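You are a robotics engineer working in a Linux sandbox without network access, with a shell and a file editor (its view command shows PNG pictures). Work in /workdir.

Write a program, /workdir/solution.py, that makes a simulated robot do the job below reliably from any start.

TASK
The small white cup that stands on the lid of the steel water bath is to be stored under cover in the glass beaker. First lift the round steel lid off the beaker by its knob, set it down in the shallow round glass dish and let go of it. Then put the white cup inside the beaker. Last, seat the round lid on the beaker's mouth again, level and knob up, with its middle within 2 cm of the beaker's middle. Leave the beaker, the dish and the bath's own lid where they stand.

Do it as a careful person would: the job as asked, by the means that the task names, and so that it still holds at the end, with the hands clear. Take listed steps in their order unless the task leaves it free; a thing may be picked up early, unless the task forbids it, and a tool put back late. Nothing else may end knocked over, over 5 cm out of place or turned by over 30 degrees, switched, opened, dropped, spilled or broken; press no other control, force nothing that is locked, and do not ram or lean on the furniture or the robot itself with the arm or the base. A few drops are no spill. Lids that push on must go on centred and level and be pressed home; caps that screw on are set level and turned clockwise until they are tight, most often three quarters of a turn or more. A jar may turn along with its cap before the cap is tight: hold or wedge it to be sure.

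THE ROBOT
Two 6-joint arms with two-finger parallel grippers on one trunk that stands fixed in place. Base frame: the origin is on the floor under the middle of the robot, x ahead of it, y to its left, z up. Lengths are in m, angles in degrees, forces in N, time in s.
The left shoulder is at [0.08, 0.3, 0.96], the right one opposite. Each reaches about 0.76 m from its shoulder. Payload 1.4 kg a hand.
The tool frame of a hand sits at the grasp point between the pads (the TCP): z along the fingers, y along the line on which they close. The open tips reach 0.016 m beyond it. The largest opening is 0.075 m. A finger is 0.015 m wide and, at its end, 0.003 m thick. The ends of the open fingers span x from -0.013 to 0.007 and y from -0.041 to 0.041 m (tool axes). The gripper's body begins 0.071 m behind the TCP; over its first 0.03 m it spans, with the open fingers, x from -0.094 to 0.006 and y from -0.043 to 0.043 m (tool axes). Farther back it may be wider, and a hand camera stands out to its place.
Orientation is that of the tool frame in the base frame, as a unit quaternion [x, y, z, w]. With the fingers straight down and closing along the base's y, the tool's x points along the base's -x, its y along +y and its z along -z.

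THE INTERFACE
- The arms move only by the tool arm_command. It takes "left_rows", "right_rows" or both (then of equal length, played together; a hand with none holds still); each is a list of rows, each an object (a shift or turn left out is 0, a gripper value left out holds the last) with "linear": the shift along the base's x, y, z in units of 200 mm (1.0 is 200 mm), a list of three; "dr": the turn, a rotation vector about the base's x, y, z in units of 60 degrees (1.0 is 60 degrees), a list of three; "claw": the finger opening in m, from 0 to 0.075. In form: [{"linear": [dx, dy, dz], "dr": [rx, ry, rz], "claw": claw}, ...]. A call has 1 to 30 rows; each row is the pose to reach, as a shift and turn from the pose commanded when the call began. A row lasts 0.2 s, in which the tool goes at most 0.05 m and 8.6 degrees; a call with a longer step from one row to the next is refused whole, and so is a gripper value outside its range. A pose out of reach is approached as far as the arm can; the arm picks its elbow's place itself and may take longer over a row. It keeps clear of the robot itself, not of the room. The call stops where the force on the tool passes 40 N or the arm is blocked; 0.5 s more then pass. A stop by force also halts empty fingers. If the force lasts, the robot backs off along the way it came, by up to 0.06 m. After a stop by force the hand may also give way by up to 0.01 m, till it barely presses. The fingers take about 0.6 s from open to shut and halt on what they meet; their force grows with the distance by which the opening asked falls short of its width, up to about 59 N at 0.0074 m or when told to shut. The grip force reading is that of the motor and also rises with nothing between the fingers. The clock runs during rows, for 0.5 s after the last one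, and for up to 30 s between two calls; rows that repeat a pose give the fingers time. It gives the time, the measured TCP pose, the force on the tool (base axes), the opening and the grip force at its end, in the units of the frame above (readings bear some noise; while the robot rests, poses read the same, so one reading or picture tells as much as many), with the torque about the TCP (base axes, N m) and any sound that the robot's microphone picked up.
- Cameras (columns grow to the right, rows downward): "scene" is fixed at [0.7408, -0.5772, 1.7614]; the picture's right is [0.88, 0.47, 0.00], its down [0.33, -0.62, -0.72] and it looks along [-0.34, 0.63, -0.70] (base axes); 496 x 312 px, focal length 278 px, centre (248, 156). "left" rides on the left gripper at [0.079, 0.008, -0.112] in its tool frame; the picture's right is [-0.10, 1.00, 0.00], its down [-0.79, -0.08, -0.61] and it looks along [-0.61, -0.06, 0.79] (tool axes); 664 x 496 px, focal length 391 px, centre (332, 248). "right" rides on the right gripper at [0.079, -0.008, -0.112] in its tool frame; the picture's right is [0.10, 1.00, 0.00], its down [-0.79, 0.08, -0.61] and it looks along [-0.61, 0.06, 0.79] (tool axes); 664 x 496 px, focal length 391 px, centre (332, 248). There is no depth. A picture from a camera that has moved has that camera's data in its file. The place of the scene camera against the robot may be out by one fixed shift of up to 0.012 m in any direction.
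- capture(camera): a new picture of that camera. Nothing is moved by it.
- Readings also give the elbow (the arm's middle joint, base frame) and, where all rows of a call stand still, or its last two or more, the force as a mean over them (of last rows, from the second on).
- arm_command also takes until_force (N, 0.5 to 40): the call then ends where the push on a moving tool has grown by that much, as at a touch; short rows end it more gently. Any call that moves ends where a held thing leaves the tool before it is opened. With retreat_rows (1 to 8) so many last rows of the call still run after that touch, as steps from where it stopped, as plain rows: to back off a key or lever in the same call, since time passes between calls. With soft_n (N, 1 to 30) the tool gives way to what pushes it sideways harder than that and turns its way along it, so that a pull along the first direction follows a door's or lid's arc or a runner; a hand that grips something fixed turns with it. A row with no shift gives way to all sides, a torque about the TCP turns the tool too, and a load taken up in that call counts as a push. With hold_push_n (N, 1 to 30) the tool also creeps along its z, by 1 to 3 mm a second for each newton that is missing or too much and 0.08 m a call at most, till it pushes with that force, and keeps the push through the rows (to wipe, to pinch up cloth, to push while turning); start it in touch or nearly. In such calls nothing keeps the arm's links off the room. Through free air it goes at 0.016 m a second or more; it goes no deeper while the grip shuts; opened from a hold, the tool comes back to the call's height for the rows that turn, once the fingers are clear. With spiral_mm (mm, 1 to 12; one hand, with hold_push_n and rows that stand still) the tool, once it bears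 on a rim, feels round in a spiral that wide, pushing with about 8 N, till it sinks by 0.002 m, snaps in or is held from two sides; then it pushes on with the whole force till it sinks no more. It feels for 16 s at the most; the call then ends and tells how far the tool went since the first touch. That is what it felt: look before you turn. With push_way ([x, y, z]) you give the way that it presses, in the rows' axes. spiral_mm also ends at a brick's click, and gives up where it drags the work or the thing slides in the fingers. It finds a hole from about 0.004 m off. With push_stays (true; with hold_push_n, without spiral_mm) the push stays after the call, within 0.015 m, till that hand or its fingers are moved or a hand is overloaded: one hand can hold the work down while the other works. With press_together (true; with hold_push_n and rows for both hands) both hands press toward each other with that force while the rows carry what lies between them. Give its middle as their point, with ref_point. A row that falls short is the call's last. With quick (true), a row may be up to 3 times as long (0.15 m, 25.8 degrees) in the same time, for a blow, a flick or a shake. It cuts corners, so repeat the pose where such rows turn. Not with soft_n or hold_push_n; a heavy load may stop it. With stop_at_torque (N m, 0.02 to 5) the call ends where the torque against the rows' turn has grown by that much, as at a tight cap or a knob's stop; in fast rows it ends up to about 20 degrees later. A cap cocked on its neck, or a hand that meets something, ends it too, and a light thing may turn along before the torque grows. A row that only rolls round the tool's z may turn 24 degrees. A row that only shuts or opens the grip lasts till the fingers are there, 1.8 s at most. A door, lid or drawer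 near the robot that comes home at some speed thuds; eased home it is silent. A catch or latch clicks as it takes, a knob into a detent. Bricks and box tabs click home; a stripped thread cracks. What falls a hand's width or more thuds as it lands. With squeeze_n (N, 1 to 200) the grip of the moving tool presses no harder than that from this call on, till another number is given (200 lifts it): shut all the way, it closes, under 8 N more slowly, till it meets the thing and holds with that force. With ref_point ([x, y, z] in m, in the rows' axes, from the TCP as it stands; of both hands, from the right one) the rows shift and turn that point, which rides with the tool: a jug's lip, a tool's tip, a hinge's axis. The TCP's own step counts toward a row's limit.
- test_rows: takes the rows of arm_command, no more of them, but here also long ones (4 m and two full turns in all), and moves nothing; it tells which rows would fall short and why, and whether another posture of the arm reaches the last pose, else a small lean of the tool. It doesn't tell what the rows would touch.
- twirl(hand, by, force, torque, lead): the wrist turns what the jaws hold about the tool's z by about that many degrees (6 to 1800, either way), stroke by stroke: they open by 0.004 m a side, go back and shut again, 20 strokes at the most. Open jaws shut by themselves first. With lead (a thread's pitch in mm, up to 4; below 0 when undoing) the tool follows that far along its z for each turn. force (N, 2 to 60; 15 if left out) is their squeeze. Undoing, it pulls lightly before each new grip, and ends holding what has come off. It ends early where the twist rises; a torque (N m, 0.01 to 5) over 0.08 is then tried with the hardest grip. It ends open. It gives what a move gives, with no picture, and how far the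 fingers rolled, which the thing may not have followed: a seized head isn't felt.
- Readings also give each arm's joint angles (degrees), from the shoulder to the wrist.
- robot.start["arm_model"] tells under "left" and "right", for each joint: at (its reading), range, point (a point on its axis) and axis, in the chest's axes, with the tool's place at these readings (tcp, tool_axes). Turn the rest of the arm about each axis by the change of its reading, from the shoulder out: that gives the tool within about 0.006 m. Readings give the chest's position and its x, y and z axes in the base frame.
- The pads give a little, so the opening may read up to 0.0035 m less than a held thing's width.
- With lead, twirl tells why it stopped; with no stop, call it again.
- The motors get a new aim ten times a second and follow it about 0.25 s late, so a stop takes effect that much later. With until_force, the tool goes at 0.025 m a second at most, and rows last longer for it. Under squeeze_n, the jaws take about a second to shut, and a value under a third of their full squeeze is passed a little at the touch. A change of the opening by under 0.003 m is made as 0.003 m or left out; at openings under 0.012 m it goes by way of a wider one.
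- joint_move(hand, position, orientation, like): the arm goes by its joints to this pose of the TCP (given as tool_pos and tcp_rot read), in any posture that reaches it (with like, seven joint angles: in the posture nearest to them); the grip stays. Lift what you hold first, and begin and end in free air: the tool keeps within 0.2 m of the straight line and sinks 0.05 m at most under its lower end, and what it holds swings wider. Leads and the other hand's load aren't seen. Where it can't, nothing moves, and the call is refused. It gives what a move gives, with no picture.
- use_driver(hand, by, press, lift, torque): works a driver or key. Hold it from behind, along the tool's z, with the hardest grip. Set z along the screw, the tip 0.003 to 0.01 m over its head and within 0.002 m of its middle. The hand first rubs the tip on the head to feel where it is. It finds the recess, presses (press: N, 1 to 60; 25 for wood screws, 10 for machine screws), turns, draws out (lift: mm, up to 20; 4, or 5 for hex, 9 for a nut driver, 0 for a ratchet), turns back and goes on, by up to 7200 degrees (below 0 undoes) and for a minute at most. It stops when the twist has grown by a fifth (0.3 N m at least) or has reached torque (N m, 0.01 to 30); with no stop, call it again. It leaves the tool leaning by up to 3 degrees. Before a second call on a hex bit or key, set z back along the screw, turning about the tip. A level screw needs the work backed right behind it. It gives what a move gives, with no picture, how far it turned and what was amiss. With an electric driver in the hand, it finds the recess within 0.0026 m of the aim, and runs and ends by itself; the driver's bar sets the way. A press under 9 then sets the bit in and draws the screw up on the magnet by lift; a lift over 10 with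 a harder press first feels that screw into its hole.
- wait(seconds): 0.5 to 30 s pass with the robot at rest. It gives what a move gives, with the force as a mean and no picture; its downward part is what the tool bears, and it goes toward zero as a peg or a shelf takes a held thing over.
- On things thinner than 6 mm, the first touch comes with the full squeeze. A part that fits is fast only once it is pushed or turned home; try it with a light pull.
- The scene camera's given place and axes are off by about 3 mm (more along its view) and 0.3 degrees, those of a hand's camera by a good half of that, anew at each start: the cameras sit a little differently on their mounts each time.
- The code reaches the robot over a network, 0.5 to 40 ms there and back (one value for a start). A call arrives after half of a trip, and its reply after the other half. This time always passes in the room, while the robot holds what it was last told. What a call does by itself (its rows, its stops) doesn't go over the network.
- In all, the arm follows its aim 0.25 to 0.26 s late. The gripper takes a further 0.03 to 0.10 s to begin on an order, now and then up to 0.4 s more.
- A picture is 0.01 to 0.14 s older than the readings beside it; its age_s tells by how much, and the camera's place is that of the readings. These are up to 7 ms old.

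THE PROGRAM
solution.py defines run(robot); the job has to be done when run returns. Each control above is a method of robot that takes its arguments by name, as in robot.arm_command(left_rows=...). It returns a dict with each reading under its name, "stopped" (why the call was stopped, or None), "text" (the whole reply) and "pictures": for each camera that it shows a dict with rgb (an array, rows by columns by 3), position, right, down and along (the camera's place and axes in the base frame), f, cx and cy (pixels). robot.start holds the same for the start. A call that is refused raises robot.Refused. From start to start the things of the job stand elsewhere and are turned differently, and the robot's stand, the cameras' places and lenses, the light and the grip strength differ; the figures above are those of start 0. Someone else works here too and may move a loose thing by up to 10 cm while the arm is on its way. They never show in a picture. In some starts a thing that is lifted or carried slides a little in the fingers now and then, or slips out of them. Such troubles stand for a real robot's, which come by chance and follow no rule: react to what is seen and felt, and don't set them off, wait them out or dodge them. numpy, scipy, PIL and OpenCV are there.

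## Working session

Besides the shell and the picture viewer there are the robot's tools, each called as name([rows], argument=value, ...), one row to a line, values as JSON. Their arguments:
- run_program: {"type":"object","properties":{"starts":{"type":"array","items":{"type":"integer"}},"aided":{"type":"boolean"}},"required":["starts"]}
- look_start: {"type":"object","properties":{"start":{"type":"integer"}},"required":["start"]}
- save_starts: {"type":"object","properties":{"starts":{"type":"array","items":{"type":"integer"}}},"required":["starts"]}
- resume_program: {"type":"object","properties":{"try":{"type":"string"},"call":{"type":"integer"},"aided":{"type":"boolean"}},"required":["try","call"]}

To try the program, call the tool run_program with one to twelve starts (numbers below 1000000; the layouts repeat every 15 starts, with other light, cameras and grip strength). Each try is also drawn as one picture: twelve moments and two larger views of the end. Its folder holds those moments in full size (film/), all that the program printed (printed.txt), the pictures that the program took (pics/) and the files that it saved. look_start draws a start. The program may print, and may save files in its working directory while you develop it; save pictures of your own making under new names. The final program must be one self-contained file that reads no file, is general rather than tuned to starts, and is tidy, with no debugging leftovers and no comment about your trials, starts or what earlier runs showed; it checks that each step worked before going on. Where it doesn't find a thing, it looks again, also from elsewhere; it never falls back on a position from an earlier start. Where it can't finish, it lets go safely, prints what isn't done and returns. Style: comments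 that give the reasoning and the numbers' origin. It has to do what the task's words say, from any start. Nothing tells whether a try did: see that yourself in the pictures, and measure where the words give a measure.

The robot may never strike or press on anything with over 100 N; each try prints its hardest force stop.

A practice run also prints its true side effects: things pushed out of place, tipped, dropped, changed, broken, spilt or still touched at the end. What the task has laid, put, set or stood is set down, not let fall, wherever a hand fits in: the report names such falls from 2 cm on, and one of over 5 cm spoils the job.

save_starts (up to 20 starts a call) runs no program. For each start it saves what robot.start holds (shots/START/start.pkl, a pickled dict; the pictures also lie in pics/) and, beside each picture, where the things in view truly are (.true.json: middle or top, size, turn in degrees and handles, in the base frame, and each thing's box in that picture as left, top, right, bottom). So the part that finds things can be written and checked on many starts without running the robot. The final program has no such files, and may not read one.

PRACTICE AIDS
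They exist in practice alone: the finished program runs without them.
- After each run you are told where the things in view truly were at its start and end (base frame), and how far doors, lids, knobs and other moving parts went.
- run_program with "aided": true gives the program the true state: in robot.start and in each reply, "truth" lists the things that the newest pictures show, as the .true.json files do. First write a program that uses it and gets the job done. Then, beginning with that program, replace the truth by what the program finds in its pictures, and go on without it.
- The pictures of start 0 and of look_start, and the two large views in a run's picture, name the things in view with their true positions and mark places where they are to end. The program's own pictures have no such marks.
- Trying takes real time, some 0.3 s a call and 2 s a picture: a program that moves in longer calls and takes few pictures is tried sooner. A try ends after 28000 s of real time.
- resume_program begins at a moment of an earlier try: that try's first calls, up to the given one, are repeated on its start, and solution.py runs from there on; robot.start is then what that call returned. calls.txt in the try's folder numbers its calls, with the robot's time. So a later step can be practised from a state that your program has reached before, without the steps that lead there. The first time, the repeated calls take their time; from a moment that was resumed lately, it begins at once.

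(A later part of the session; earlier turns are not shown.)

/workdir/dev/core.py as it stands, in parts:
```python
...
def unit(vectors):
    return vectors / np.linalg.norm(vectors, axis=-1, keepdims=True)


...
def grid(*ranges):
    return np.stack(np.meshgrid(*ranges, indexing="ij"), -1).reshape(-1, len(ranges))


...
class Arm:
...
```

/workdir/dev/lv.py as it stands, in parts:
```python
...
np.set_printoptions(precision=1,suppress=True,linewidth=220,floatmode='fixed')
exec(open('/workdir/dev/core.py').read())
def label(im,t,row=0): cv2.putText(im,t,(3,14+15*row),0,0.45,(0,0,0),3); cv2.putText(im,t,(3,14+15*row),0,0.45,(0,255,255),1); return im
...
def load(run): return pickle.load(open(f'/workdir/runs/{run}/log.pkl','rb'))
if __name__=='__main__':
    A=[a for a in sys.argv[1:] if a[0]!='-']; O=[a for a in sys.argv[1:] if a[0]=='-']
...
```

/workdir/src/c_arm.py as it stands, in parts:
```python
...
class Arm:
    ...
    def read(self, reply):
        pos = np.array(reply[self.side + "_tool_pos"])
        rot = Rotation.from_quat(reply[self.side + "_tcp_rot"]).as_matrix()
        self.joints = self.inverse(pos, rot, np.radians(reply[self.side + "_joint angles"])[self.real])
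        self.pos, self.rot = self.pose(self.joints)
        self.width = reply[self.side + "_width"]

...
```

run_program(starts=[15,19,22,23,27,28,35,41], aided=true)

```text
start 15: the program ran to its end; ended at 94 s after 77 calls; force stops 1, the hardest at 40 N; side effects: none; picture: runs/010_start15/film.png
truly, at the start (base frame, m): plug middle [0.593, -0.172, 1.008], turned -115.0 degrees; petri dish middle [0.447, -0.264, 0.907], turned 127.0 degrees; small white cup middle [0.619, 0.335, 1.198], turned -90.0 degrees; lab beaker middle [0.594, -0.17, 0.947], turned -115.0 degrees; air pump middle [0.483, 0.504, 0.949], turned -15.0 degrees; outer rig lead middle [0.384, 0.697, 0.781]; inner rig lead middle [0.387, 0.722, 0.779]
truly, at the end (base frame, m): plug middle [0.449, -0.264, 0.917], turned -119.0 degrees; petri dish middle [0.448, -0.264, 0.907], turned 127.0 degrees; small white cup middle [0.433, 0.007, 0.911], turned 108.0 degrees; lab beaker middle [0.594, -0.17, 0.947], turned -115.0 degrees; air pump middle [0.483, 0.504, 0.949], turned -15.0 degrees; steel bath lid middle [0.617, 0.159, 1.207], turned -90.0 degrees; rotameter valve middle [0.61, 0.403, 1.288], turned to 0.0 degrees (shut 0.0, open 270.0)
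truly, parts that move: rotameter valve turns from 0 (shut) to 270 (open) degrees: 0 at the start, 0 to 0 on the way, 0 at the end; air pump knob turns from 0 (shut) to 270 (open) degrees: 0 at the start, 0 to 0 on the way, 0 at the end; centre boss thumb screw turns from 0 (shut) to 180 (open) degrees: -0 at the start, -0 to -0 on the way, -0 at the end; upper boss thumb screw turns from 0 (shut) to 180 (open) degrees: -0 at the start, -0 to -0 on the way, -0 at the end; lower boss thumb screw turns from 0 (shut) to 180 (open) degrees: -0 at the start, -0 to -0 on the way, -0 at the end; lower boss wing screw turns from 0 (shut) to 180 (open) degrees: 0 at the start, 0 to 0 on the way, 0 at the end; upper boss wing screw turns from 0 (shut) to 180 (open) degrees: 0 at the start, 0 to 0 on the way, 0 at the end; centre boss wing screw turns from 0 (shut) to 180 (open) degrees: 0 at the start, 0 to 0 on the way, 0 at the end
the cup slipped out of the fingers
the cup is not found
gave up

start 19: the program ran to its end; ended at 88 s after 76 calls; force stops 2, the hardest at 45 N; side effects: weigh cup is still touched; picture: runs/010_start19/film.png
truly, at the start (base frame, m): plug middle [0.516, -0.089, 1.008], turned 9.0 degrees; petri dish middle [0.373, -0.208, 0.907], turned -36.0 degrees; small white cup middle [0.569, 0.385, 1.198], turned -90.0 degrees; lab beaker middle [0.514, -0.089, 0.947], turned 9.0 degrees; steel bath lid middle [0.565, 0.21, 1.207], turned -90.0 degrees; air pump middle [0.433, 0.554, 0.949], turned -15.0 degrees; rotameter valve middle [0.56, 0.453, 1.288], turned to 0.0 degrees (shut 0.0, open 270.0)
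truly, at the end (base frame, m): plug middle [0.371, -0.208, 0.917], turned 5.0 degrees; petri dish middle [0.373, -0.208, 0.907], turned -36.0 degrees; small white cup middle [0.394, -0.036, 1.034], turned -87.0 degrees; lab beaker middle [0.514, -0.089, 0.947], turned 9.0 degrees; steel bath lid middle [0.566, 0.209, 1.207], turned -90.0 degrees; air pump knob middle [0.418, 0.553, 1.004], turned to 0.0 degrees (shut 0.0, open 270.0); rotameter valve middle [0.56, 0.453, 1.288], turned to 0.0 degrees (shut 0.0, open 270.0); air pump middle [0.433, 0.554, 0.949], turned -15.0 degrees; warming bath return hose middle [0.673, 0.08, 1.283]
truly, parts that move: rotameter valve turns from 0 (shut) to 270 (open) degrees: 0 at the start, 0 to 0 on the way, 0 at the end; air pump knob turns from 0 (shut) to 270 (open) degrees: 0 at the start, 0 to 0 on the way, 0 at the end; warming bath switch turns from -10 (shut) to 10 (open) degrees: 10 at the start, 10 to 10 on the way, 10 at the end; warming bath temperature knob turns from 0 (shut) to 270 (open) degrees: 98 at the start, 98 to 98 on the way, 98 at the end; centre boss thumb screw turns from 0 (shut) to 180 (open) degrees: -0 at the start, -0 to -0 on the way, -0 at the end; lower boss wing screw turns from 0 (shut) to 180 (open) degrees: 0 at the start, 0 to 0 on the way, 0 at the end; lower boss thumb screw turns from 0 (shut) to 180 (open) degrees: -0 at the start, -0 to -0 on the way, -0 at the end; centre boss wing screw turns from 0 (shut) to 180 (open) degrees: 0 at the start, 0 to 0 on the way, 0 at the end
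the right arm stopped: stopped in row 6 (right hand): the force on the tool passed its limit at 40 N (the readings are from after the stop); the commanded pose is now the measured one
the right arm stopped: stopped in row 4 (right hand): the force on the tool passed its limit at 45 N (the readings are from after the stop); the commanded pose is now the measured one
gave up

start 22: the program ran to its end; ended at 136 s after 114 calls; force stops 0; side effects: none; picture: runs/010_start22/film.png
truly, at the start (base frame, m): plug middle [0.513, -0.386, 1.008], turned 111.0 degrees; petri dish middle [0.467, -0.498, 0.907], turned -93.0 degrees; small white cup middle [0.619, 0.235, 1.198], turned -90.0 degrees; lab beaker middle [0.514, -0.388, 0.947], turned 111.0 degrees; air pump middle [0.483, 0.404, 0.949], turned -15.0 degrees; outer rig lead middle [0.384, 0.597, 0.781]; inner rig lead middle [0.387, 0.622, 0.779]
truly, at the end (base frame, m): plug middle [0.515, -0.388, 1.008], turned 110.0 degrees; petri dish middle [0.467, -0.499, 0.907], turned -94.0 degrees; small white cup middle [0.518, -0.395, 0.915], turned -123.0 degrees; lab beaker middle [0.516, -0.389, 0.947], turned 110.0 degrees; rotameter valve middle [0.61, 0.303, 1.288], turned to 0.0 degrees (shut 0.0, open 270.0); steel bath lid middle [0.615, 0.06, 1.207], turned -90.0 degrees; lower boss thumb screw middle [0.702, 0.388, 1.114], turned to -0.0 degrees (shut 0.0, open 180.0); centre boss thumb screw middle [0.702, 0.388, 1.226], turned to -0.0 degrees (shut 0.0, open 180.0)
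truly, parts that move: rotameter valve turns from 0 (shut) to 270 (open) degrees: 0 at the start, 0 to 0 on the way, 0 at the end; air pump knob turns from 0 (shut) to 270 (open) degrees: 0 at the start, 0 to 0 on the way, 0 at the end; lower boss thumb screw turns from 0 (shut) to 180 (open) degrees: -0 at the start, -0 to -0 on the way, -0 at the end; centre boss thumb screw turns from 0 (shut) to 180 (open) degrees: -0 at the start, -0 to -0 on the way, -0 at the end; upper boss thumb screw turns from 0 (shut) to 180 (open) degrees: -0 at the start, -0 to -0 on the way, -0 at the end; upper boss wing screw turns from 0 (shut) to 180 (open) degrees: 0 at the start, 0 to 0 on the way, 0 at the end; lower boss wing screw turns from 0 (shut) to 180 (open) degrees: 0 at the start, 0 to 0 on the way, 0 at the end; centre boss wing screw turns from 0 (shut) to 180 (open) degrees: 0 at the start, 0 to 0 on the way, 0 at the end

start 23: the program ran to its end; ended at 88 s after 74 calls; force stops 2, the hardest at 59 N; side effects: weigh cup is still touched; picture: runs/010_start23/film.png
truly, at the start (base frame, m): plug middle [0.519, -0.132, 1.008], turned -120.0 degrees; petri dish middle [0.579, -0.313, 0.907], turned -53.0 degrees; small white cup middle [0.619, 0.335, 1.198], turned -90.0 degrees; lab beaker middle [0.52, -0.13, 0.947], turned -120.0 degrees; air pump middle [0.483, 0.504, 0.949], turned -15.0 degrees; air pump knob middle [0.468, 0.503, 1.004], turned to 0.0 degrees (shut 0.0, open 270.0)
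truly, at the end (base frame, m): small white cup middle [0.447, -0.083, 1.028], turned -91.0 degrees; lab beaker middle [0.52, -0.13, 0.947], turned -120.0 degrees; air pump knob middle [0.468, 0.503, 1.004], turned to 0.0 degrees (shut 0.0, open 270.0); steel bath lid middle [0.616, 0.159, 1.207], turned -90.0 degrees; air pump middle [0.483, 0.504, 0.949], turned -15.0 degrees; rotameter valve middle [0.61, 0.403, 1.288], turned to 0.0 degrees (shut 0.0, open 270.0); warming bath return hose middle [0.723, 0.03, 1.283]
truly, parts that move: air pump knob turns from 0 (shut) to 270 (open) degrees: 0 at the start, 0 to 0 on the way, 0 at the end; rotameter valve turns from 0 (shut) to 270 (open) degrees: 0 at the start, 0 to 0 on the way, 0 at the end; upper boss thumb screw turns from 0 (shut) to 180 (open) degrees: -0 at the start, -0 to -0 on the way, -0 at the end; centre boss thumb screw turns from 0 (shut) to 180 (open) degrees: -0 at the start, -0 to -0 on the way, -0 at the end; upper boss wing screw turns from 0 (shut) to 180 (open) degrees: 0 at the start, 0 to 0 on the way, 0 at the end; lower boss thumb screw turns from 0 (shut) to 180 (open) degrees: -0 at the start, -0 to -0 on the way, -0 at the end; lower boss wing screw turns from 0 (shut) to 180 (open) degrees: 0 at the start, 0 to 0 on the way, 0 at the end; centre boss wing screw turns from 0 (shut) to 180 (open) degrees: 0 at the start, 0 to 0 on the way, 0 at the end
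the right arm stopped: stopped in row 6 (right hand): the force on the tool passed its limit at 40 N (the readings are from after the stop); the commanded pose is now the measured one
the right arm stopped: stopped in row 4 (right hand): the force on the tool passed its limit at 59 N (the readings are from after the stop); the commanded pose is now the measured one
gave up

start 27: the program ran to its end; ended at 137 s after 117 calls; force stops 0; side effects: none; picture: runs/010_start27/film.png
truly, at the start (base frame, m): plug middle [0.525, -0.3, 1.008], turned 124.0 degrees; petri dish middle [0.429, -0.439, 0.907], turned 119.0 degrees; small white cup middle [0.569, 0.285, 1.198], turned -90.0 degrees; lab beaker middle [0.526, -0.301, 0.947], turned 124.0 degrees; air pump knob middle [0.418, 0.453, 1.004], turned to 0.0 degrees (shut 0.0, open 270.0); air pump middle [0.433, 0.454, 0.949], turned -15.0 degrees; steel bath lid middle [0.565, 0.11, 1.207], turned -90.0 degrees; rotameter valve middle [0.56, 0.353, 1.288], turned to 0.0 degrees (shut 0.0, open 270.0); lower boss thumb screw middle [0.652, 0.438, 1.114], turned to -0.0 degrees (shut 0.0, open 180.0); centre boss thumb screw middle [0.652, 0.438, 1.226], turned to -0.0 degrees (shut 0.0, open 180.0)
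truly, at the end (base frame, m): plug middle [0.525, -0.301, 1.008], turned 124.0 degrees; petri dish middle [0.43, -0.441, 0.907], turned 119.0 degrees; small white cup middle [0.536, -0.312, 0.915], turned -120.0 degrees; lab beaker middle [0.527, -0.302, 0.947], turned 124.0 degrees; air pump knob middle [0.418, 0.453, 1.004], turned to 0.0 degrees (shut 0.0, open 270.0); air pump middle [0.433, 0.454, 0.949], turned -15.0 degrees; rotameter valve middle [0.56, 0.353, 1.288], turned to 0.0 degrees (shut 0.0, open 270.0); steel bath lid middle [0.565, 0.11, 1.207], turned -90.0 degrees; warming bath return hose middle [0.673, -0.02, 1.283]; lower boss thumb screw middle [0.652, 0.438, 1.114], turned to -0.0 degrees (shut 0.0, open 180.0); warming bath cord middle [0.892, -0.233, 1.148]; centre boss thumb screw middle [0.652, 0.438, 1.226], turned to -0.0 degrees (shut 0.0, open 180.0); lower boss wing screw middle [0.673, 0.435, 1.151], turned to 0.0 degrees (shut 0.0, open 180.0)
truly, parts that move: air pump knob turns from 0 (shut) to 270 (open) degrees: 0 at the start, 0 to 0 on the way, 0 at the end; rotameter valve turns from 0 (shut) to 270 (open) degrees: 0 at the start, 0 to 0 on the way, 0 at the end; lower boss thumb screw turns from 0 (shut) to 180 (open) degrees: -0 at the start, -0 to -0 on the way, -0 at the end; centre boss thumb screw turns from 0 (shut) to 180 (open) degrees: -0 at the start, -0 to -0 on the way, -0 at the end; upper boss thumb screw turns from 0 (shut) to 180 (open) degrees: -0 at the start, -0 to -0 on the way, -0 at the end; upper boss wing screw turns from 0 (shut) to 180 (open) degrees: 0 at the start, 0 to 0 on the way, 0 at the end; lower boss wing screw turns from 0 (shut) to 180 (open) degrees: 0 at the start, 0 to 0 on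 the way, 0 at the end; centre boss wing screw turns from 0 (shut) to 180 (open) degrees: 0 at the start, 0 to 0 on the way, 0 at the end
the cup slipped out of the fingers

start 28: the program ran to its end; ended at 126 s after 107 calls; force stops 0; side effects: none; picture: runs/010_start28/film.png
truly, at the start (base frame, m): plug middle [0.461, -0.084, 1.008], turned 43.0 degrees; petri dish middle [0.493, -0.346, 0.907], turned 80.0 degrees; small white cup middle [0.569, 0.435, 1.198], turned -90.0 degrees; lab beaker middle [0.46, -0.085, 0.947], turned 43.0 degrees; steel bath lid middle [0.565, 0.26, 1.207], turned -90.0 degrees; air pump middle [0.433, 0.604, 0.949], turned -15.0 degrees; rotameter valve middle [0.56, 0.503, 1.288], turned to 0.0 degrees (shut 0.0, open 270.0)
truly, at the end (base frame, m): plug middle [0.464, -0.082, 1.008], turned 44.0 degrees; petri dish middle [0.493, -0.346, 0.907], turned 80.0 degrees; small white cup middle [0.472, -0.083, 0.915], turned -112.0 degrees; lab beaker middle [0.461, -0.083, 0.947], turned 43.0 degrees; steel bath lid middle [0.565, 0.258, 1.207], turned -90.0 degrees; rotameter valve middle [0.56, 0.503, 1.288], turned to 0.0 degrees (shut 0.0, open 270.0); warming bath return hose middle [0.673, 0.13, 1.283]; air pump middle [0.433, 0.604, 0.949], turned -15.0 degrees
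truly, parts that move: rotameter valve turns from 0 (shut) to 270 (open) degrees: 0 at the start, 0 to 0 on the way, 0 at the end; warming bath switch turns from -10 (shut) to 10 (open) degrees: 10 at the start, 10 to 10 on the way, 10 at the end; lower boss wing screw turns from 0 (shut) to 180 (open) degrees: 0 at the start, 0 to 0 on the way, 0 at the end; lower boss thumb screw turns from 0 (shut) to 180 (open) degrees: -0 at the start, -0 to -0 on the way, -0 at the end; warming bath temperature knob turns from 0 (shut) to 270 (open) degrees: 98 at the start, 98 to 98 on the way, 98 at the end; centre boss thumb screw turns from 0 (shut) to 180 (open) degrees: -0 at the start, -0 to -0 on the way, -0 at the end; upper boss thumb screw turns from 0 (shut) to 180 (open) degrees: -0 at the start, -0 to -0 on the way, -0 at the end; centre boss wing screw turns from 0 (shut) to 180 (open) degrees: 0 at the start, 0 to 0 on the way, 0 at the end

start 35: the program ran to its end; ended at 56 s after 52 calls; force stops 0; side effects: none; picture: runs/010_start35/film.png
truly, at the start (base frame, m): plug middle [0.527, -0.103, 1.008], turned 127.0 degrees; petri dish middle [0.392, -0.236, 0.907], turned 23.0 degrees; small white cup middle [0.569, 0.435, 1.198], turned -90.0 degrees; lab beaker middle [0.528, -0.104, 0.947], turned 127.0 degrees; steel bath lid middle [0.565, 0.26, 1.207], turned -90.0 degrees; air pump middle [0.433, 0.604, 0.949], turned -15.0 degrees; rotameter valve middle [0.56, 0.503, 1.288], turned to 0.0 degrees (shut 0.0, open 270.0)
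truly, at the end (base frame, m): plug middle [0.394, -0.235, 0.917], turned 121.0 degrees; petri dish middle [0.392, -0.236, 0.907], turned 22.0 degrees; small white cup middle [0.614, 0.369, 1.198], turned -91.0 degrees; lab beaker middle [0.528, -0.104, 0.947], turned 127.0 degrees; rotameter valve middle [0.56, 0.503, 1.288], turned to 0.0 degrees (shut 0.0, open 270.0); steel bath lid middle [0.566, 0.257, 1.207], turned -90.0 degrees; centre boss thumb screw middle [0.652, 0.588, 1.226], turned to -0.0 degrees (shut 0.0, open 180.0); upper boss thumb screw middle [0.652, 0.588, 1.369], turned to -0.0 degrees (shut 0.0, open 180.0); lower boss wing screw middle [0.673, 0.585, 1.151], turned to 0.0 degrees (shut 0.0, open 180.0); lower boss thumb screw middle [0.652, 0.588, 1.114], turned to -0.0 degrees (shut 0.0, open 180.0); centre boss wing screw middle [0.694, 0.603, 1.263], turned to 0.0 degrees (shut 0.0, open 180.0); upper boss wing screw middle [0.673, 0.585, 1.401], turned to 0.0 degrees (shut 0.0, open 180.0); beige supply hose middle [0.7, 0.587, 1.125]; air pump middle [0.433, 0.604, 0.949], turned -15.0 degrees; warming bath switch middle [0.752, 0.254, 1.231], turned to 10.0 degrees (shut -10.0, open 10.0); warming bath return hose middle [0.673, 0.13, 1.283]
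truly, parts that move: rotameter valve turns from 0 (shut) to 270 (open) degrees: 0 at the start, 0 to 0 on the way, 0 at the end; warming bath switch turns from -10 (shut) to 10 (open) degrees: 10 at the start, 10 to 10 on the way, 10 at the end; lower boss wing screw turns from 0 (shut) to 180 (open) degrees: 0 at the start, 0 to 0 on the way, 0 at the end; lower boss thumb screw turns from 0 (shut) to 180 (open) degrees: -0 at the start, -0 to -0 on the way, -0 at the end; warming bath temperature knob turns from 0 (shut) to 270 (open) degrees: 98 at the start, 98 to 98 on the way, 98 at the end; centre boss thumb screw turns from 0 (shut) to 180 (open) degrees: -0 at the start, -0 to -0 on the way, -0 at the end; upper boss thumb screw turns from 0 (shut) to 180 (open) degrees: -0 at the start, -0 to -0 on the way, -0 at the end; centre boss wing screw turns from 0 (shut) to 180 (open) degrees: 0 at the start, 0 to 0 on the way, 0 at the end
the fingers have missed the cup
the cup has been moved
gave up

start 41: the program ran to its end; ended at 55 s after 51 calls; force stops 0; side effects: none; picture: runs/010_start41/film.png
truly, at the start (base frame, m): plug middle [0.419, -0.167, 1.008], turned 99.0 degrees; petri dish middle [0.433, -0.401, 0.907], turned 38.0 degrees; small white cup middle [0.569, 0.285, 1.198], turned -90.0 degrees; lab beaker middle [0.419, -0.169, 0.947], turned 99.0 degrees; air pump knob middle [0.418, 0.453, 1.004], turned to 0.0 degrees (shut 0.0, open 270.0); air pump middle [0.433, 0.454, 0.949], turned -15.0 degrees; steel bath lid middle [0.565, 0.11, 1.207], turned -90.0 degrees; rotameter valve middle [0.56, 0.353, 1.288], turned to 0.0 degrees (shut 0.0, open 270.0); lower boss thumb screw middle [0.652, 0.438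, 1.114], turned to -0.0 degrees (shut 0.0, open 180.0); lower boss wing screw middle [0.673, 0.435, 1.151], turned to 0.0 degrees (shut 0.0, open 180.0); centre boss thumb screw middle [0.652, 0.438, 1.226], turned to -0.0 degrees (shut 0.0, open 180.0); beige supply hose middle [0.7, 0.437, 1.125]; outer rig lead middle [0.334, 0.647, 0.781]; beige pump hose middle [0.611, 0.587, 0.913]
truly, at the end (base frame, m): plug middle [0.435, -0.402, 0.917], turned 81.0 degrees; petri dish middle [0.433, -0.401, 0.907], turned 38.0 degrees; small white cup middle [0.6, 0.209, 1.198], turned -96.0 degrees; lab beaker middle [0.419, -0.168, 0.947], turned 99.0 degrees; steel bath lid middle [0.565, 0.11, 1.207], turned -90.0 degrees; rotameter valve middle [0.56, 0.353, 1.288], turned to 0.0 degrees (shut 0.0, open 270.0); warming bath switch middle [0.752, 0.104, 1.231], turned to 10.0 degrees (shut -10.0, open 10.0); centre boss thumb screw middle [0.652, 0.438, 1.226], turned to -0.0 degrees (shut 0.0, open 180.0); warming bath return hose middle [0.673, -0.02, 1.283]; warming bath reset key middle [0.794, 0.102, 1.264], slid to -0.0 (shut 0.0, open 0.002); warming bath temperature knob middle [0.796, 0.106, 1.232], turned to 98.0 degrees (shut 0.0, open 270.0); warming bath set key middle [0.794, 0.102, 1.282], slid to -0.0 (shut 0.0, open 0.002); lower boss wing screw middle [0.673, 0.435, 1.151], turned to 0.0 degrees (shut 0.0, open 180.0); centre boss wing screw middle [0.694, 0.453, 1.263], turned to 0.0 degrees (shut 0.0, open 180.0); lower boss thumb screw middle [0.652, 0.438, 1.114], turned to -0.0 degrees (shut 0.0, open 180.0); beige supply hose middle [0.7, 0.437, 1.125]
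truly, parts that move: air pump knob turns from 0 (shut) to 270 (open) degrees: 0 at the start, 0 to 0 on the way, 0 at the end; rotameter valve turns from 0 (shut) to 270 (open) degrees: 0 at the start, 0 to 0 on the way, 0 at the end; lower boss thumb screw turns from 0 (shut) to 180 (open) degrees: -0 at the start, -0 to -0 on the way, -0 at the end; lower boss wing screw turns from 0 (shut) to 180 (open) degrees: 0 at the start, 0 to 0 on the way, 0 at the end; centre boss thumb screw turns from 0 (shut) to 180 (open) degrees: -0 at the start, -0 to -0 on the way, -0 at the end; centre boss wing screw turns from 0 (shut) to 180 (open) degrees: 0 at the start, 0 to 0 on the way, 0 at the end; upper boss thumb screw turns from 0 (shut) to 180 (open) degrees: -0 at the start, -0 to -0 on the way, -0 at the end; upper boss wing screw turns from 0 (shut) to 180 (open) degrees: 0 at the start, 0 to 0 on the way, 0 at the end
the cup is not where it was
far
gave up
```

```bash
cd /workdir && echo == 15; python dev/lv.py 010_start15 50 78 -m | cut -c1-170; echo == 27;  python dev/lv.py 010_start27 50 90 -m | grep -B4 -A4 TROUBLE | cut -c1-170; echo == 23;  python dev/lv.py 010_start23 80 90 -m | cut -c1-150; python - <<'E'
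import pickle
for r in ('010_start15','010_start27'):
    L=pickle.load(open(f'/workdir/runs/{r}/log.pkl','rb'))
    for i,e in enumerate(L):
        if e[0]=='note' and 'slipped' in e[2]:
            c=[x for x in L[:i] if x[0]=='call'][-1]; print(r,len(c[3].get('left_rows') or c[3].get('right_rows')),c[4]['text'][:420])
E
```

```text
== 15
50s #44 l to [615.8,333.5,1208.5] err [1.3,1.6,1.7] p68 w39.8 fetch_cup
51s #45 l to [615.8,333.5,1208.5] err [1.2,1.2,2.6] p68 w39.8 fetch_cup
53s #47 left claw 0.0 -> 0.0293 6.4
54s #48 l to [617.4,334.8,1224.2] err [0.5,-0.8,-8.0] p68 w29.3 fetch_cup
56s #49 l to [439.6,334.8,1228.9] err [-2.4,-1.1,4.7] p68 w29.3 fetch_cup
59s #51 l to [410.3,-17.3,1041.9] err [-1.1,-0.4,-9.6] p68 w29.3 fetch_cup
60s #52 l to [410.3,-17.3,936.9] err [0.3,-1.3,5.7] p68 w29.3 fetch_cup
62s #53 l to [410.3,-17.3,919.9] err [0.9,-1.2,4.7] p68 w29.3 fetch_cup
63s #54 left claw 0.05 -> 0.0499 0.1
65s #55 l to [382.8,-8.8,1023.4] err [0.3,4.0,-3.6] p68 w49.9 stow_cup
68s #56 l to [270.0,300.0,1150.0] err [1.0,0.5,0.1] p45 w49.9 stow_cup
70s #57 right claw 0.019 -> 0.0199 0.1
71s #58 r to [415.1,-265.9,1071.4] err [0.8,0.1,0.3] p39 w19.9 pinch_cup
73s #59 r to [375.6,-15.1,1072.1] err [-1.2,1.2,0.4] p30 w19.9 pinch_cup
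75s #60 r to [375.6,-15.1,980.1] err [1.5,-0.8,1.1] p30 w19.9 pinch_cup
75s #61 track CUP_FRO 0.62 err [5.2,0.7,-1.4] chg [12.2,-0.3,-1.4]
77s #62 r to [417.3,-10.2,944.7] err [-2.2,-2.3,-1.2] p30 w19.9 approach
78s #63 r to [417.3,-10.2,944.7] err [0.7,0.9,0.5] p30 w19.9 approach
78s #64 track CUP_FRO 0.53 err [5.9,1.2,-1.6] chg [0.7,0.5,-0.2]
== 27
81s #67 r to [364.2,-10.3,950.1] err [0.4,-1.1,-1.1] p19 w5.8 pinch_cup
82s #68 r to [363.4,-11.7,1047.8] err [0.4,-1.1,1.9] p21 w5.8 stow_cup
84s #69 STOP stopped in row 8 (right hand): the held thing left the tool; the commanded pose is now the measured one
84s #69 ['heard: thud']
84s #69 TROUBLE the cup slipped out of the fingers send<move<go
84s #69 r to [520.5,-286.9,1045.2] err [-135.6,146.8,7.0] p23 w0.0 stow_cup
86s #70 r to [342.0,-197.4,1180.0] err [-5.7,15.5,4.0] p40 w0.0 bench_shots
86s #71 search CUP_FRO 0.11 err [46.3,202.2,-0.9]
89s #72 r to [342.0,-402.6,1180.0] err [0.1,0.8,-0.1] p40 w0.0 bench_shots
== 23
81s #69 r to [411.3,-6.7,931.9] err [0.3,-0.8,-0.2] p19 w19.7 stow_cup
82s #70 right claw 0.0 -> 0.005 51.5
84s #71 r to [411.5,-7.4,951.7] err [-1.3,-1.2,-0.5] p19 w5.5 pinch_cup
85s #72 r to [408.1,-9.1,1046.9] err [0.1,-0.2,2.0] p23 w5.5 stow_cup
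87s #73 STOP stopped in row 6 (right hand): the force on the tool passed its limit at 40 N (the readings are from after the stop); the commanded pose 
87s #73 TROUBLE the right arm stopped: stopped in row 6 (right hand): the force on the tool passed its limit at 40 N (the readings are from after the 
87s #73 r to [510.8,-123.2,1043.6] err [-73.3,52.4,1.2] p26 w5.8 stow_cup
88s #74 STOP stopped in row 4 (right hand): the force on the tool passed its limit at 59 N (the readings are from after the stop); the commanded pose 
88s #74 TROUBLE the right arm stopped: stopped in row 4 (right hand): the force on the tool passed its limit at 59 N (the readings are from after the 
88s #74 r to [510.8,-123.2,1043.6] err [-70.3,45.7,4.9] p26 w5.5 stow_cup
010_start15 8 clock: 86.0
left_tool_pos: [0.2711, 0.3004, 1.1542]
left_tcp_rot: [0.028, 0.919, 0.021, 0.392]
left_wrist_force: [-0.1, -0.8, -1.1]
left_moment: [0.01, -0.01, -0.02]
left_width: 0.0499
left_gripper_force: 0.1
left_joint angles: [2.4, -32.0, 0.0, 93.9, 71.9, 92.7, -2.2]
left_elbow: [-0.0599, 0.3049, 1.184]
right_tool_pos: [0.4447, -0.0837, 1.0514]
right_tcp_rot: [-0.233, 0.954, 0.105, 0.155]
right_wrist_force: [6.3, 1
010_start27 11 clock: 84.2
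left_tool_pos: [0.2707, 0.2984, 1.1463]
left_tcp_rot: [0.006, 0.928, 0.018, 0.372]
left_wrist_force: [-0.2, 0.8, -0.6]
left_moment: [0.01, 0.02, -0.01]
left_width: 0.0503
left_gripper_force: 0.2
left_joint angles: [3.4, -30.9, 0.0, 94.2, 73.0, 94.1, 1.1]
left_elbow: [-0.0549, 0.3071, 1.187]
right_tool_pos: [0.3896, -0.1411, 1.0506]
right_tcp_rot: [-0.153, 0.983, 0.067, 0.082]
right_wrist_force: [5.6, -0.4
```

View /workdir/runs/010_start23/film.png

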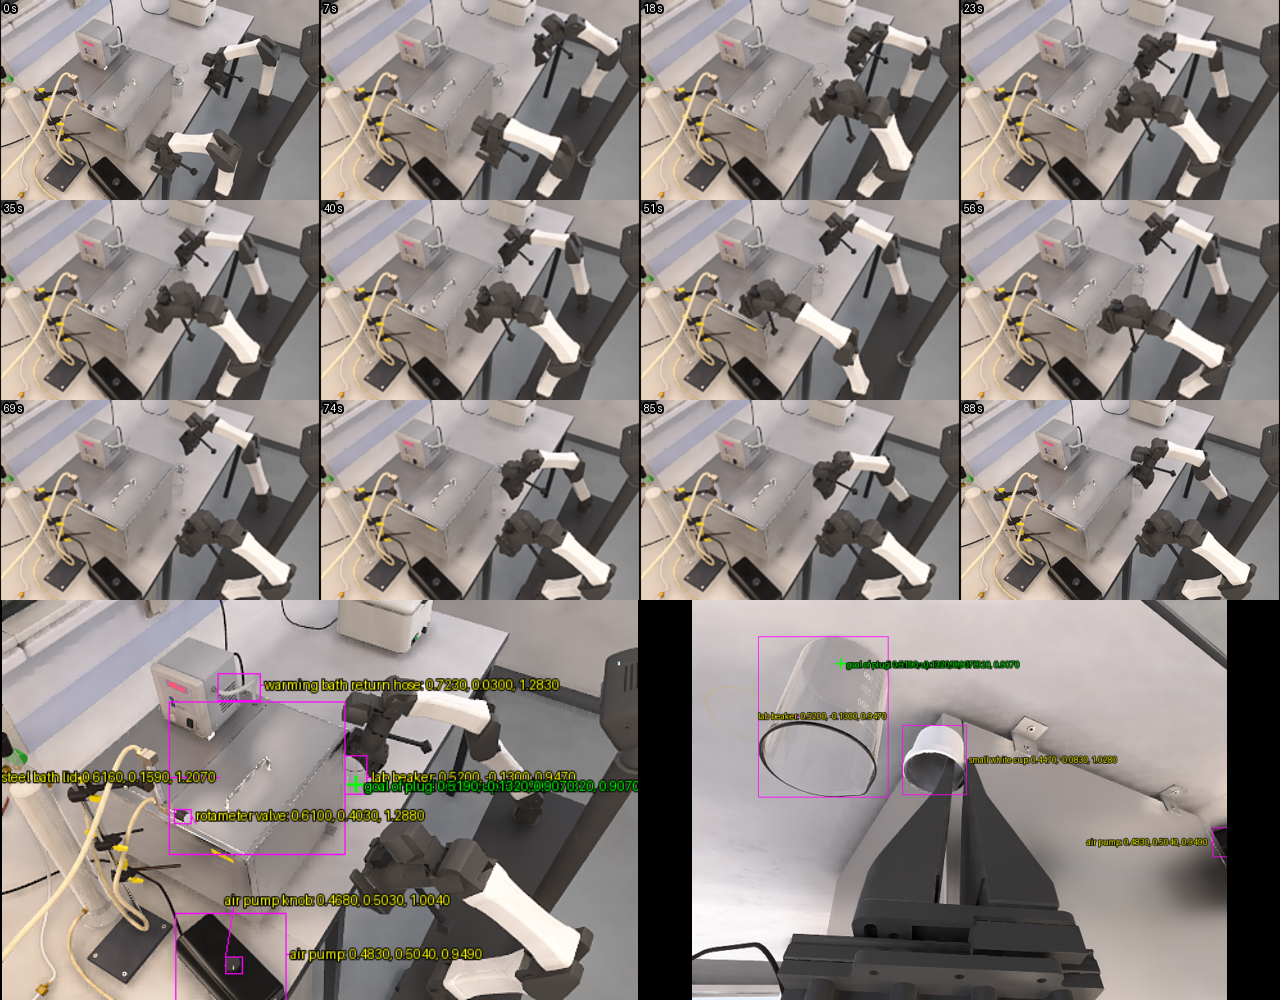

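```bash
cd /workdir && ls runs/010_start23/film; python - <<'E'
import cv2,glob,numpy as np,pickle
F=sorted(glob.glob('/workdir/runs/010_start23/film/*'))
a=cv2.imread(F[6]); print(a.shape); H,W=a.shape[:2]; k=W/320
def c(i,x0,y0,x1,y1,s=800):
    im=cv2.imread(F[i])[int(y0*k):int(y1*k),int(x0*k):int(x1*k)]; return cv2.resize(im,(s,int(s*im.shape[0]/im.shape[1])),interpolation=cv2.INTER_CUBIC)
cv2.imwrite('/workdir/dev/a.png',np.hstack([c(6,40,60,180,165),c(1,60,90,200,195)]))
L=pickle.load(open('/workdir/runs/010_start15/log.pkl','rb'))
for i,e in enumerate(L):
    if e[0]=='call' and e[4].get('stopped'): print(e[4]['stopped'],[l for l in e[4]['text'].split('\n') if 'heard' in l or 'right_w' in l])
E
python dev/lv.py 010_start15 78 87 -m | cut -c1-120
```

```text
00_0s.png
01_7s.png
02_18s.png
03_23s.png
04_35s.png
05_40s.png
06_51s.png
07_56s.png
08_69s.png
09_74s.png
10_85s.png
11_88s.png
(400, 640, 3)
stopped in row 8 (right hand): the force on the tool passed its limit at 40 N (the readings are from after the stop); the commanded pose is now the measured one ['right_wrist_force: [6.3, 1.7, 5.4]', 'right_width: 0.0', 'heard: thud']
80s #65 r to [418.1,-9.7,928.5] err [1.8,1.0,3.9] p30 w19.9 stow_cup
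81s #66 right claw 0.0 -> 0.007 7.5
82s #67 r to [420.1,-8.4,952.4] err [-1.6,-0.8,-1.3] p30 w6.6 pinch_cup
84s #68 r to [418.4,-9.4,1051.0] err [0.7,-1.3,-0.3] p30 w6.6 stow_cup
86s #69 STOP stopped in row 8 (right hand): the force on the tool passed its limit at 40 N (the readings are from after 
86s #69 ['heard: thud']
86s #69 TROUBLE the cup slipped out of the fingers send<move<go
86s #69 r to [582.9,-162.9,1047.7] err [-137.5,79.9,3.8] p38 w0.0 stow_cup
```

View /workdir/dev/a.png

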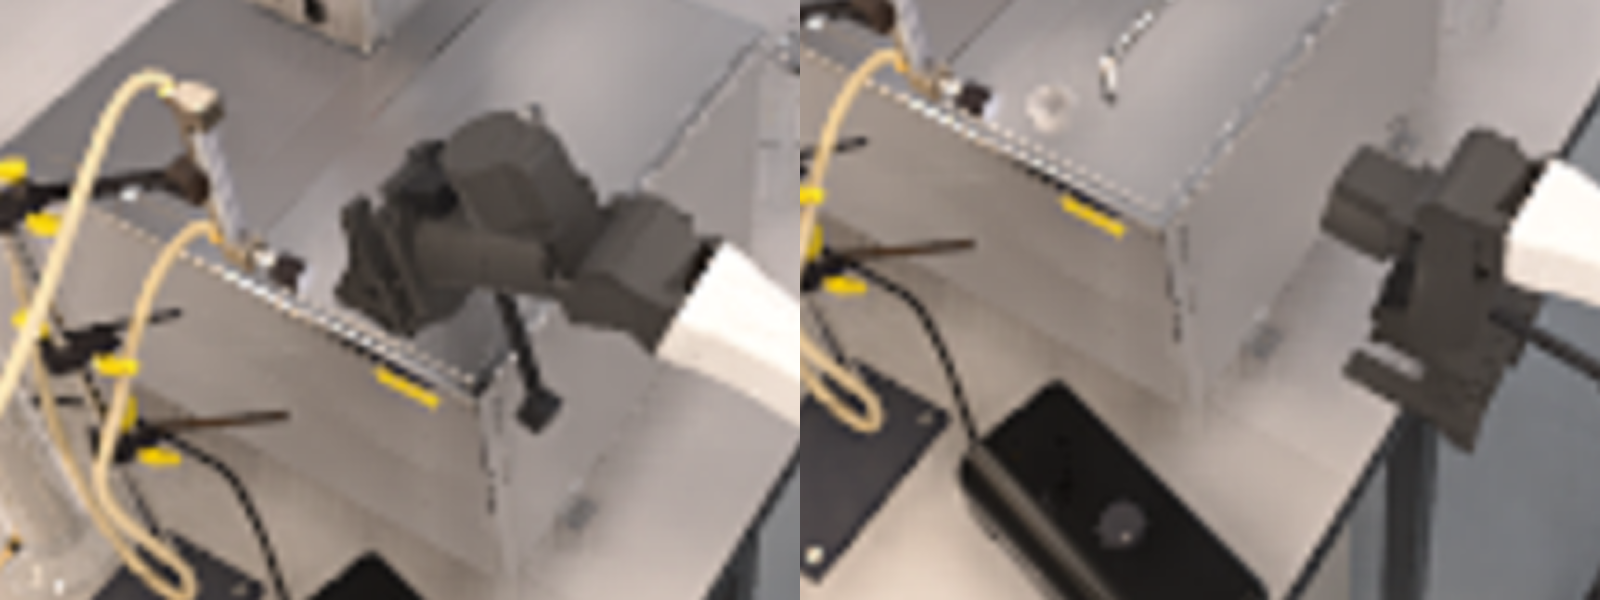

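```bash
cd /workdir && python - <<'E'
import sys; sys.argv=sys.argv[:1]
exec(open('/workdir/dev/lv.py').read().split("if __name__")[0])
L=load('010_start41'); T={}
for e in L:
    if e[0]=='view': T.update(e[3])
for k in ('steel bath lid','rotameter valve','beige supply hose','small white cup'): print({a:b for a,b in T[k].items() if a!='box'})
print([k for k in T])
V=[e for e in L if e[0]=='view']
print([(round(e[5]),e[4][:12]) for e in V[-9:]])
a=V[-1][2][0]['rgb'][::-1,::-1,::-1]; L2=load('010_start35'); V2=[e for e in L2 if e[0]=='view']; b=V2[-2][2][0]['rgb'][::-1,::-1,::-1]
cv2.imwrite('dev/a.png',cv2.resize(np.hstack([a[150:],b[150:]]),None,fx=1.2,fy=1.2))
L=load('010_start15'); print([e[3]['small white cup'] for e in L if e[0]=='view'][-1])
E
python dev/lv.py 010_start35 40 -m | cut -c1-130
```

```text
{'name': 'steel bath lid', 'centre': [0.565, 0.11, 1.207], 'size': [0.408, 0.207, 0.049], 'yaw': -90.0, 'tilt': 0, 'foot_top_z': [1.183, 1.232], 'handles': [[0.545, 0.176, 1.227]]}
{'name': 'rotameter valve', 'centre': [0.56, 0.353, 1.288], 'handles': [[0.558, 0.353, 1.288]], 'moves': 'turns', 'axis': [1.0, 0.0, 0.0], 'pivot': [0.571, 0.353, 1.288], 'now': 0.0, 'shut_open': [0.0, 270.0]}
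{'name': 'beige supply hose', 'centre': [0.7, 0.437, 1.125], 'corners': [[0.782, 0.422, 1.327], [0.64, 0.479, 1.07], [0.611, 0.353, 1.29], [0.773, 0.4, 1.299]], 'top_z': 1.327}
{'name': 'small white cup', 'centre': [0.6, 0.209, 1.198], 'size': [0.03, 0.029, 0.021], 'yaw': -96.0, 'tilt': 0, 'foot_top_z': [1.187, 1.208]}
['plug', 'petri dish', 'small white cup', 'lab beaker', 'air pump knob', 'air pump', 'steel bath lid', 'rotameter valve', 'lower boss thumb screw', 'lower boss wing screw', 'centre boss thumb screw', 'beige supply hose', 'outer rig lead', 'beige pump hose', 'warming bath return hose', 'centre boss wing screw', 'upper boss thumb screw', 'upper boss wing screw', 'beige feed hose', 'warming bath switch', 'warming bath temperature knob', 'warming bath reset key', 'warming bath set key']
[(26, 'view<look<ap'), (34, 'view<look<lo'), (41, 'view<look<mo'), (45, 'view<look<ap'), (46, 'view<look<ap'), (49, 'view<seek<lo'), (50, 'view<seek<lo'), (53, 'view<look<ap'), (55, 'view<look<ap')]
{'name': 'small white cup', 'centre': [0.433, 0.007, 0.911], 'size': [0.03, 0.029, 0.021], 'yaw': 108.0, 'tilt': 180, 'foot_top_z': [0.9, 0.921]}
41s #38 left claw 0.04 -> 0.04 0.0
42s #39 l to [431.7,430.1,1266.4] err [1.7,-0.8,2.7] p60 w40.0 fetch_cup
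42s #40 track CUP_FRO 0.46 err [-4.4,-4.1,1.1] chg [-2.9,0.7,1.8]
44s #41 l to [508.7,430.8,1253.0] err [3.2,1.2,-4.9] p62 w40.0 fetch_cup
44s #42 track CUP_FRO 0.44 err [-2.6,-4.8,1.8] chg [1.8,-0.7,0.6]
46s #43 l to [525.6,430.1,1208.7] err [-5.8,-1.1,1.7] p61 w40.0 fetch_cup
47s #44 l to [525.6,430.1,1208.7] err [0.3,-0.1,0.9] p61 w40.0 fetch_cup
48s #45 l to [560.6,430.1,1208.7] err [-1.3,1.9,0.0] p61 w39.8 fetch_cup
49s #46 l to [560.6,430.1,1208.7] err [-0.3,1.6,0.4] p61 w39.8 fetch_cup
50s #47 l to [560.6,430.1,1208.7] err [-0.4,1.3,1.9] p61 w39.8 fetch_cup
53s #49 left claw 0.0 -> 0.0 31.9
53s #49 TROUBLE the fingers have missed the cup seize<fetch_cup<stow_cup
54s #50 left claw 0.04 -> 0.0398 0.1
56s #51 l to [430.6,430.1,1268.8] err [0.1,-3.1,-0.2] p60 w40.0 fetch_cup
56s #52 track CUP_FRO -0.00 err [-38.0,58.1,0.8] chg [9.5,-3.1,-1.0]
56s #52 search CUP_FRO 0.29 err [11.0,-7.9,-1.6]
56s #52 TROUBLE the cup has been moved spot<approach<fetch_cup
```

View /workdir/dev/a.png

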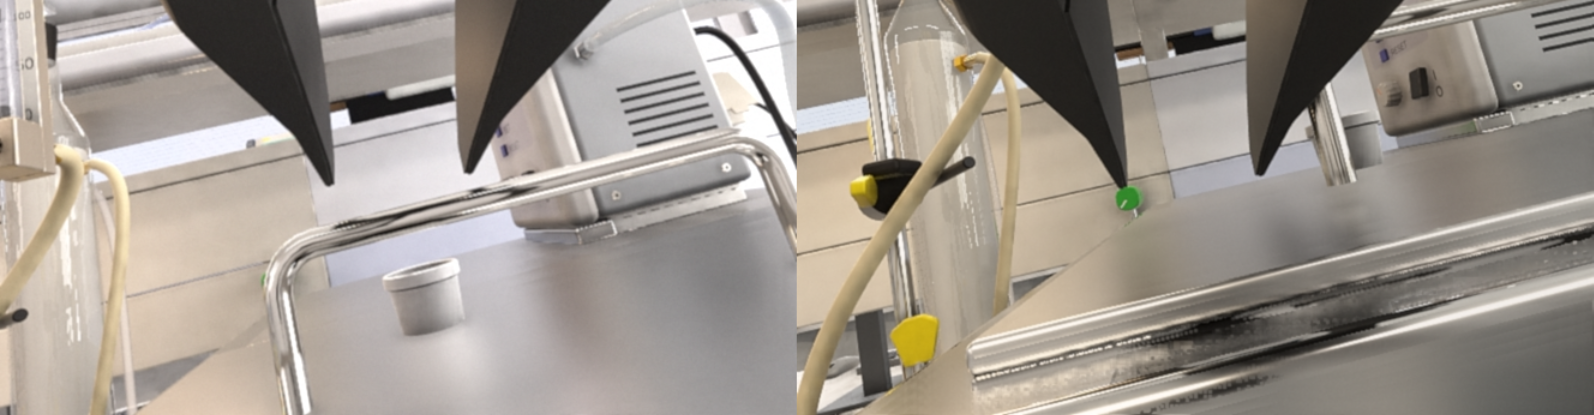

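```bash
cd /workdir && cat > dev/feas.py <<'E'
import pickle,numpy as np,time
np.set_printoptions(precision=3,suppress=True,linewidth=220)
exec(open('/workdir/dev/core.py').read())
class R0: start=pickle.load(open('/workdir/shots/0/start.pkl','rb'))
l=Arm(R0,'left')
W5=l.tool_rot.T@(l.pivots[4]-l.tool_pos)
def closest(p1,a1,p2,a2):
    n=np.cross(a1,a2); t=np.dot(np.cross(p2-p1,a2),n)/np.dot(n,n); return p1+t*a1
W=closest(l.pivots[4],l.axes[4],l.pivots[5],l.axes[5]); W5=l.tool_rot.T@(W-l.tool_pos)
L45=np.linalg.norm((W-l.pivots[3])[[0,2]]); L23=np.linalg.norm((l.pivots[2]-l.pivots[1])[[0,2]]); L34=np.linalg.norm((l.pivots[3]-l.pivots[2])[[0,2]])
J1=l.pivots[0]; SH=l.pivots[1]
def rots(yaw,pitch,roll):
    return (Rotation.from_euler('ZY',np.c_[yaw,-pitch],degrees=True).as_matrix()@np.diag([-1.,1,-1]))@Rotation.from_euler('z',np.c_[roll],degrees=True).as_matrix()
def spare(pos,R):
    w=pos+R@W5; r=(w-J1)*[1,1,0]; rad=np.linalg.norm(r,axis=1); r/=rad[:,None]
    z=R[:,:,2]; d=np.c_[(z*r).sum(1),z[:,2]]; d/=np.linalg.norm(d,axis=1)[:,None]
    j4=np.c_[rad-(SH[0]-J1[0]),w[:,2]-SH[2]]-L45*d
    return L23+L34-np.linalg.norm(j4,axis=1)
def edges(P,n=14): return np.linspace(P[:-1],P[1:],n).reshape(-1,3)
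def hand(width):
    f=np.array([[7,27,-54],[6.9,14.8,-30],[6.5,7.5,-11.7],[6.2,2.7,16.3],[6,0,16.3],[7,0,-54]])/1e3
    g=np.array([[6.2,2.7,16.3],[-7.6,2.7,14.6],[-7.6,0,14.6],[-56,1,-46],[-56,27,-54],[-7.6,2.7,14.6]])/1e3
    F=np.vstack([edges(f),edges(g)])+[0,width/2,0]; F=np.vstack([F,F*[1,-1,1]])
    B=grid(np.linspace(-.094,.006,9),np.linspace(-.043,.043,7),[-.071,-.101])
    C=l.eye+(grid([-.012,.012],[-.012,.012],[0,-.024]))@l.eye_axes.T
    return np.vstack([F,B,C,np.linspace([0,0,-.13],C.mean(0),5)])
def box(P,lo,hi):
    q=np.maximum(lo-P,P-hi); return np.linalg.norm(np.maximum(q,0),axis=-1)+np.minimum(q.max(-1),0)
def clear(P):  # relative to the cup's first place
    bath=box(P,np.array([-.118,-.39,.9]),np.array([.4,.035,1.187]))
    hy=np.abs(P[...,1]+.109)-.066+.01; hz=P[...,2]-1.2275+.01
    ring=np.hypot(np.maximum(hy,0),np.maximum(hz,0))+np.minimum(np.maximum(hy,hz),0)-.01
    handle=np.hypot(np.maximum(ring,0),P[...,0]+.024)-.0045
    rota=box(P,np.array([-.018,.055,1.272]),np.array([.05,.085,1.45]))
    return np.minimum(np.minimum(bath,handle),rota)
if __name__=='__main__':
    print(W5,L23,L34,L45,J1,SH)
    G=grid(np.arange(-50,51,5.),np.arange(50,92,2.),np.arange(-110,111,10.)); R=rots(*G.T)
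    for cx,cy in ((.619,.335),(.569,.385)):
      for mode in ('grip','rim'):
        print(cx,cy,mode,'  clearance mm / yaw,pitch,roll')
        for dy in (0.005,-.02,-.04,-.065,-.085):
            row=[]
            for dx in (0,.02,.04,.06,.08):
                best=(-99,0)
                for width in ((.04,) if mode=='grip' else (0,.075)):
                    H=hand(width)
                    if mode=='grip':
                        ok=np.abs(R[:,2,1])<np.sin(np.radians(22)); Rk=R[ok]; Gk=G[ok]
                        fw=unit(Rk[:,:,2]*[1,1,0]); pos=np.array([dx,dy,1.201])+0.003*fw-Rk@[.006,0,.0163]
                    else:
                        Rk,Gk=R,G; fw=unit(Rk[:,:,2]*[1,1,0])
                        tips=np.array([[.006,width/2+.0027,.0163],[.006,-width/2-.0027,.0163],[-.0076,width/2+.0027,.0146],[-.0076,-width/2-.0027,.0146]])
                        T=np.einsum('nij,kj->nki',Rk,tips); low=T[np.arange(len(T)),T[...,2].argmin(1)]
                        pos=np.array([dx,dy,1.207])+0.017*fw-low
                    ok=spare(pos+[cx,cy,0],Rk)>0.003
                    if not ok.any(): continue
                    c=clear(pos[ok,None]+H@Rk[ok].transpose(0,2,1)).min(1); i=c.argmax()
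                    if c[i]*1e3>best[0]: best=(c[i]*1e3,'%d,%d,%d%s'%(*Gk[ok][i],'o' if width>.05 else ''))
                row.append('%4.0f %-13s'%best)
            print('%6.3f'%dy,' '.join(row),flush=True)
E
time python dev/feas.py
```

```text
[-0.044  0.    -0.166] 0.26402123020696655 0.25230126832816363 0.07397440561845246 [0.06  0.3   0.919] [0.08 0.3  0.96]
0.619 0.335 grip   clearance mm / yaw,pitch,roll
 0.005   14 0,68,0          10 -20,88,0         7 -20,90,0         6 -10,76,20        6 -10,82,20    
-0.020    5 -40,90,-10       9 -30,74,10       10 -30,78,10        6 -25,78,20        6 -20,80,20    
-0.040   -3 20,68,-20        3 -50,90,0         5 -40,80,20        6 -40,82,20        6 -35,86,10    
-0.065   -3 -5,90,-10       -3 0,72,-20        -4 -40,82,20        1 -50,88,10       -0 -40,86,20    
-0.085   -4 -5,78,0         -4 -10,70,-20      -5 -50,82,20       -8 -50,86,20      -12 -50,90,20    
0.619 0.335 rim   clearance mm / yaw,pitch,roll
 0.005   20 -40,64,90       20 -5,72,40        14 -30,68,90       12 -10,86,20       10 -10,80,40    
-0.020   19 -25,72,20       20 -25,74,30       15 -25,82,20       11 -15,80,60o      10 -20,82,30    
-0.040    9 -35,78,-40o     14 -40,78,30       15 -40,80,30       11 -20,82,50o       9 -15,88,30o   
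-0.065   -2 -50,88,-60o      1 -35,82,-60o      8 -50,84,30       11 -25,84,40o       7 -25,90,30o   
-0.085   -3 -40,60,110      -0 -45,88,-60o      3 5,64,-90        10 5,80,-60o        3 -15,84,-90o  
0.569 0.385 grip   clearance mm / yaw,pitch,roll
 0.005   14 0,68,0          10 -20,88,0         7 -10,66,20        7 -5,68,20         6 -10,82,20    
-0.020    5 -40,90,-10       9 -30,74,10       10 -30,78,10        6 -25,76,20        6 -20,74,20    
-0.040   -1 25,60,-20        3 -50,90,0         5 -40,76,20        6 -40,78,20        9 -35,80,10    
-0.065   -3 -5,90,-10       -1 -10,64,-20      -4 -40,82,20        2 -50,84,20        6 -45,82,20    
-0.085   -4 -25,68,-10      -3 -15,64,-20      -4 -50,78,20       -3 -50,80,20       -6 -50,84,20    
0.569 0.385 rim   clearance mm / yaw,pitch,roll
 0.005   20 -40,62,90       20 0,66,40         17 10,70,70o       17 10,74,70o       14 40,76,-80o   
-0.020   20 -25,70,20       20 -20,64,40       15 -25,82,20       19 -5,74,60o       16 0,76,60o     
-0.040    9 -35,78,-40o     14 -40,78,30       16 -35,74,40       20 -15,74,50o      16 -20,78,50o   
-0.065   -2 5,52,-110        5 -40,78,-50o      9 -45,82,40o      17 0,68,90o        16 -25,80,40o   
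-0.085   -2 -45,58,100       4 -50,84,-70o      8 -50,86,30o      15 -5,70,80o       14 20,72,-80o   
real	1m44.110s
user	0m59.596s
sys	0m44.628s
```

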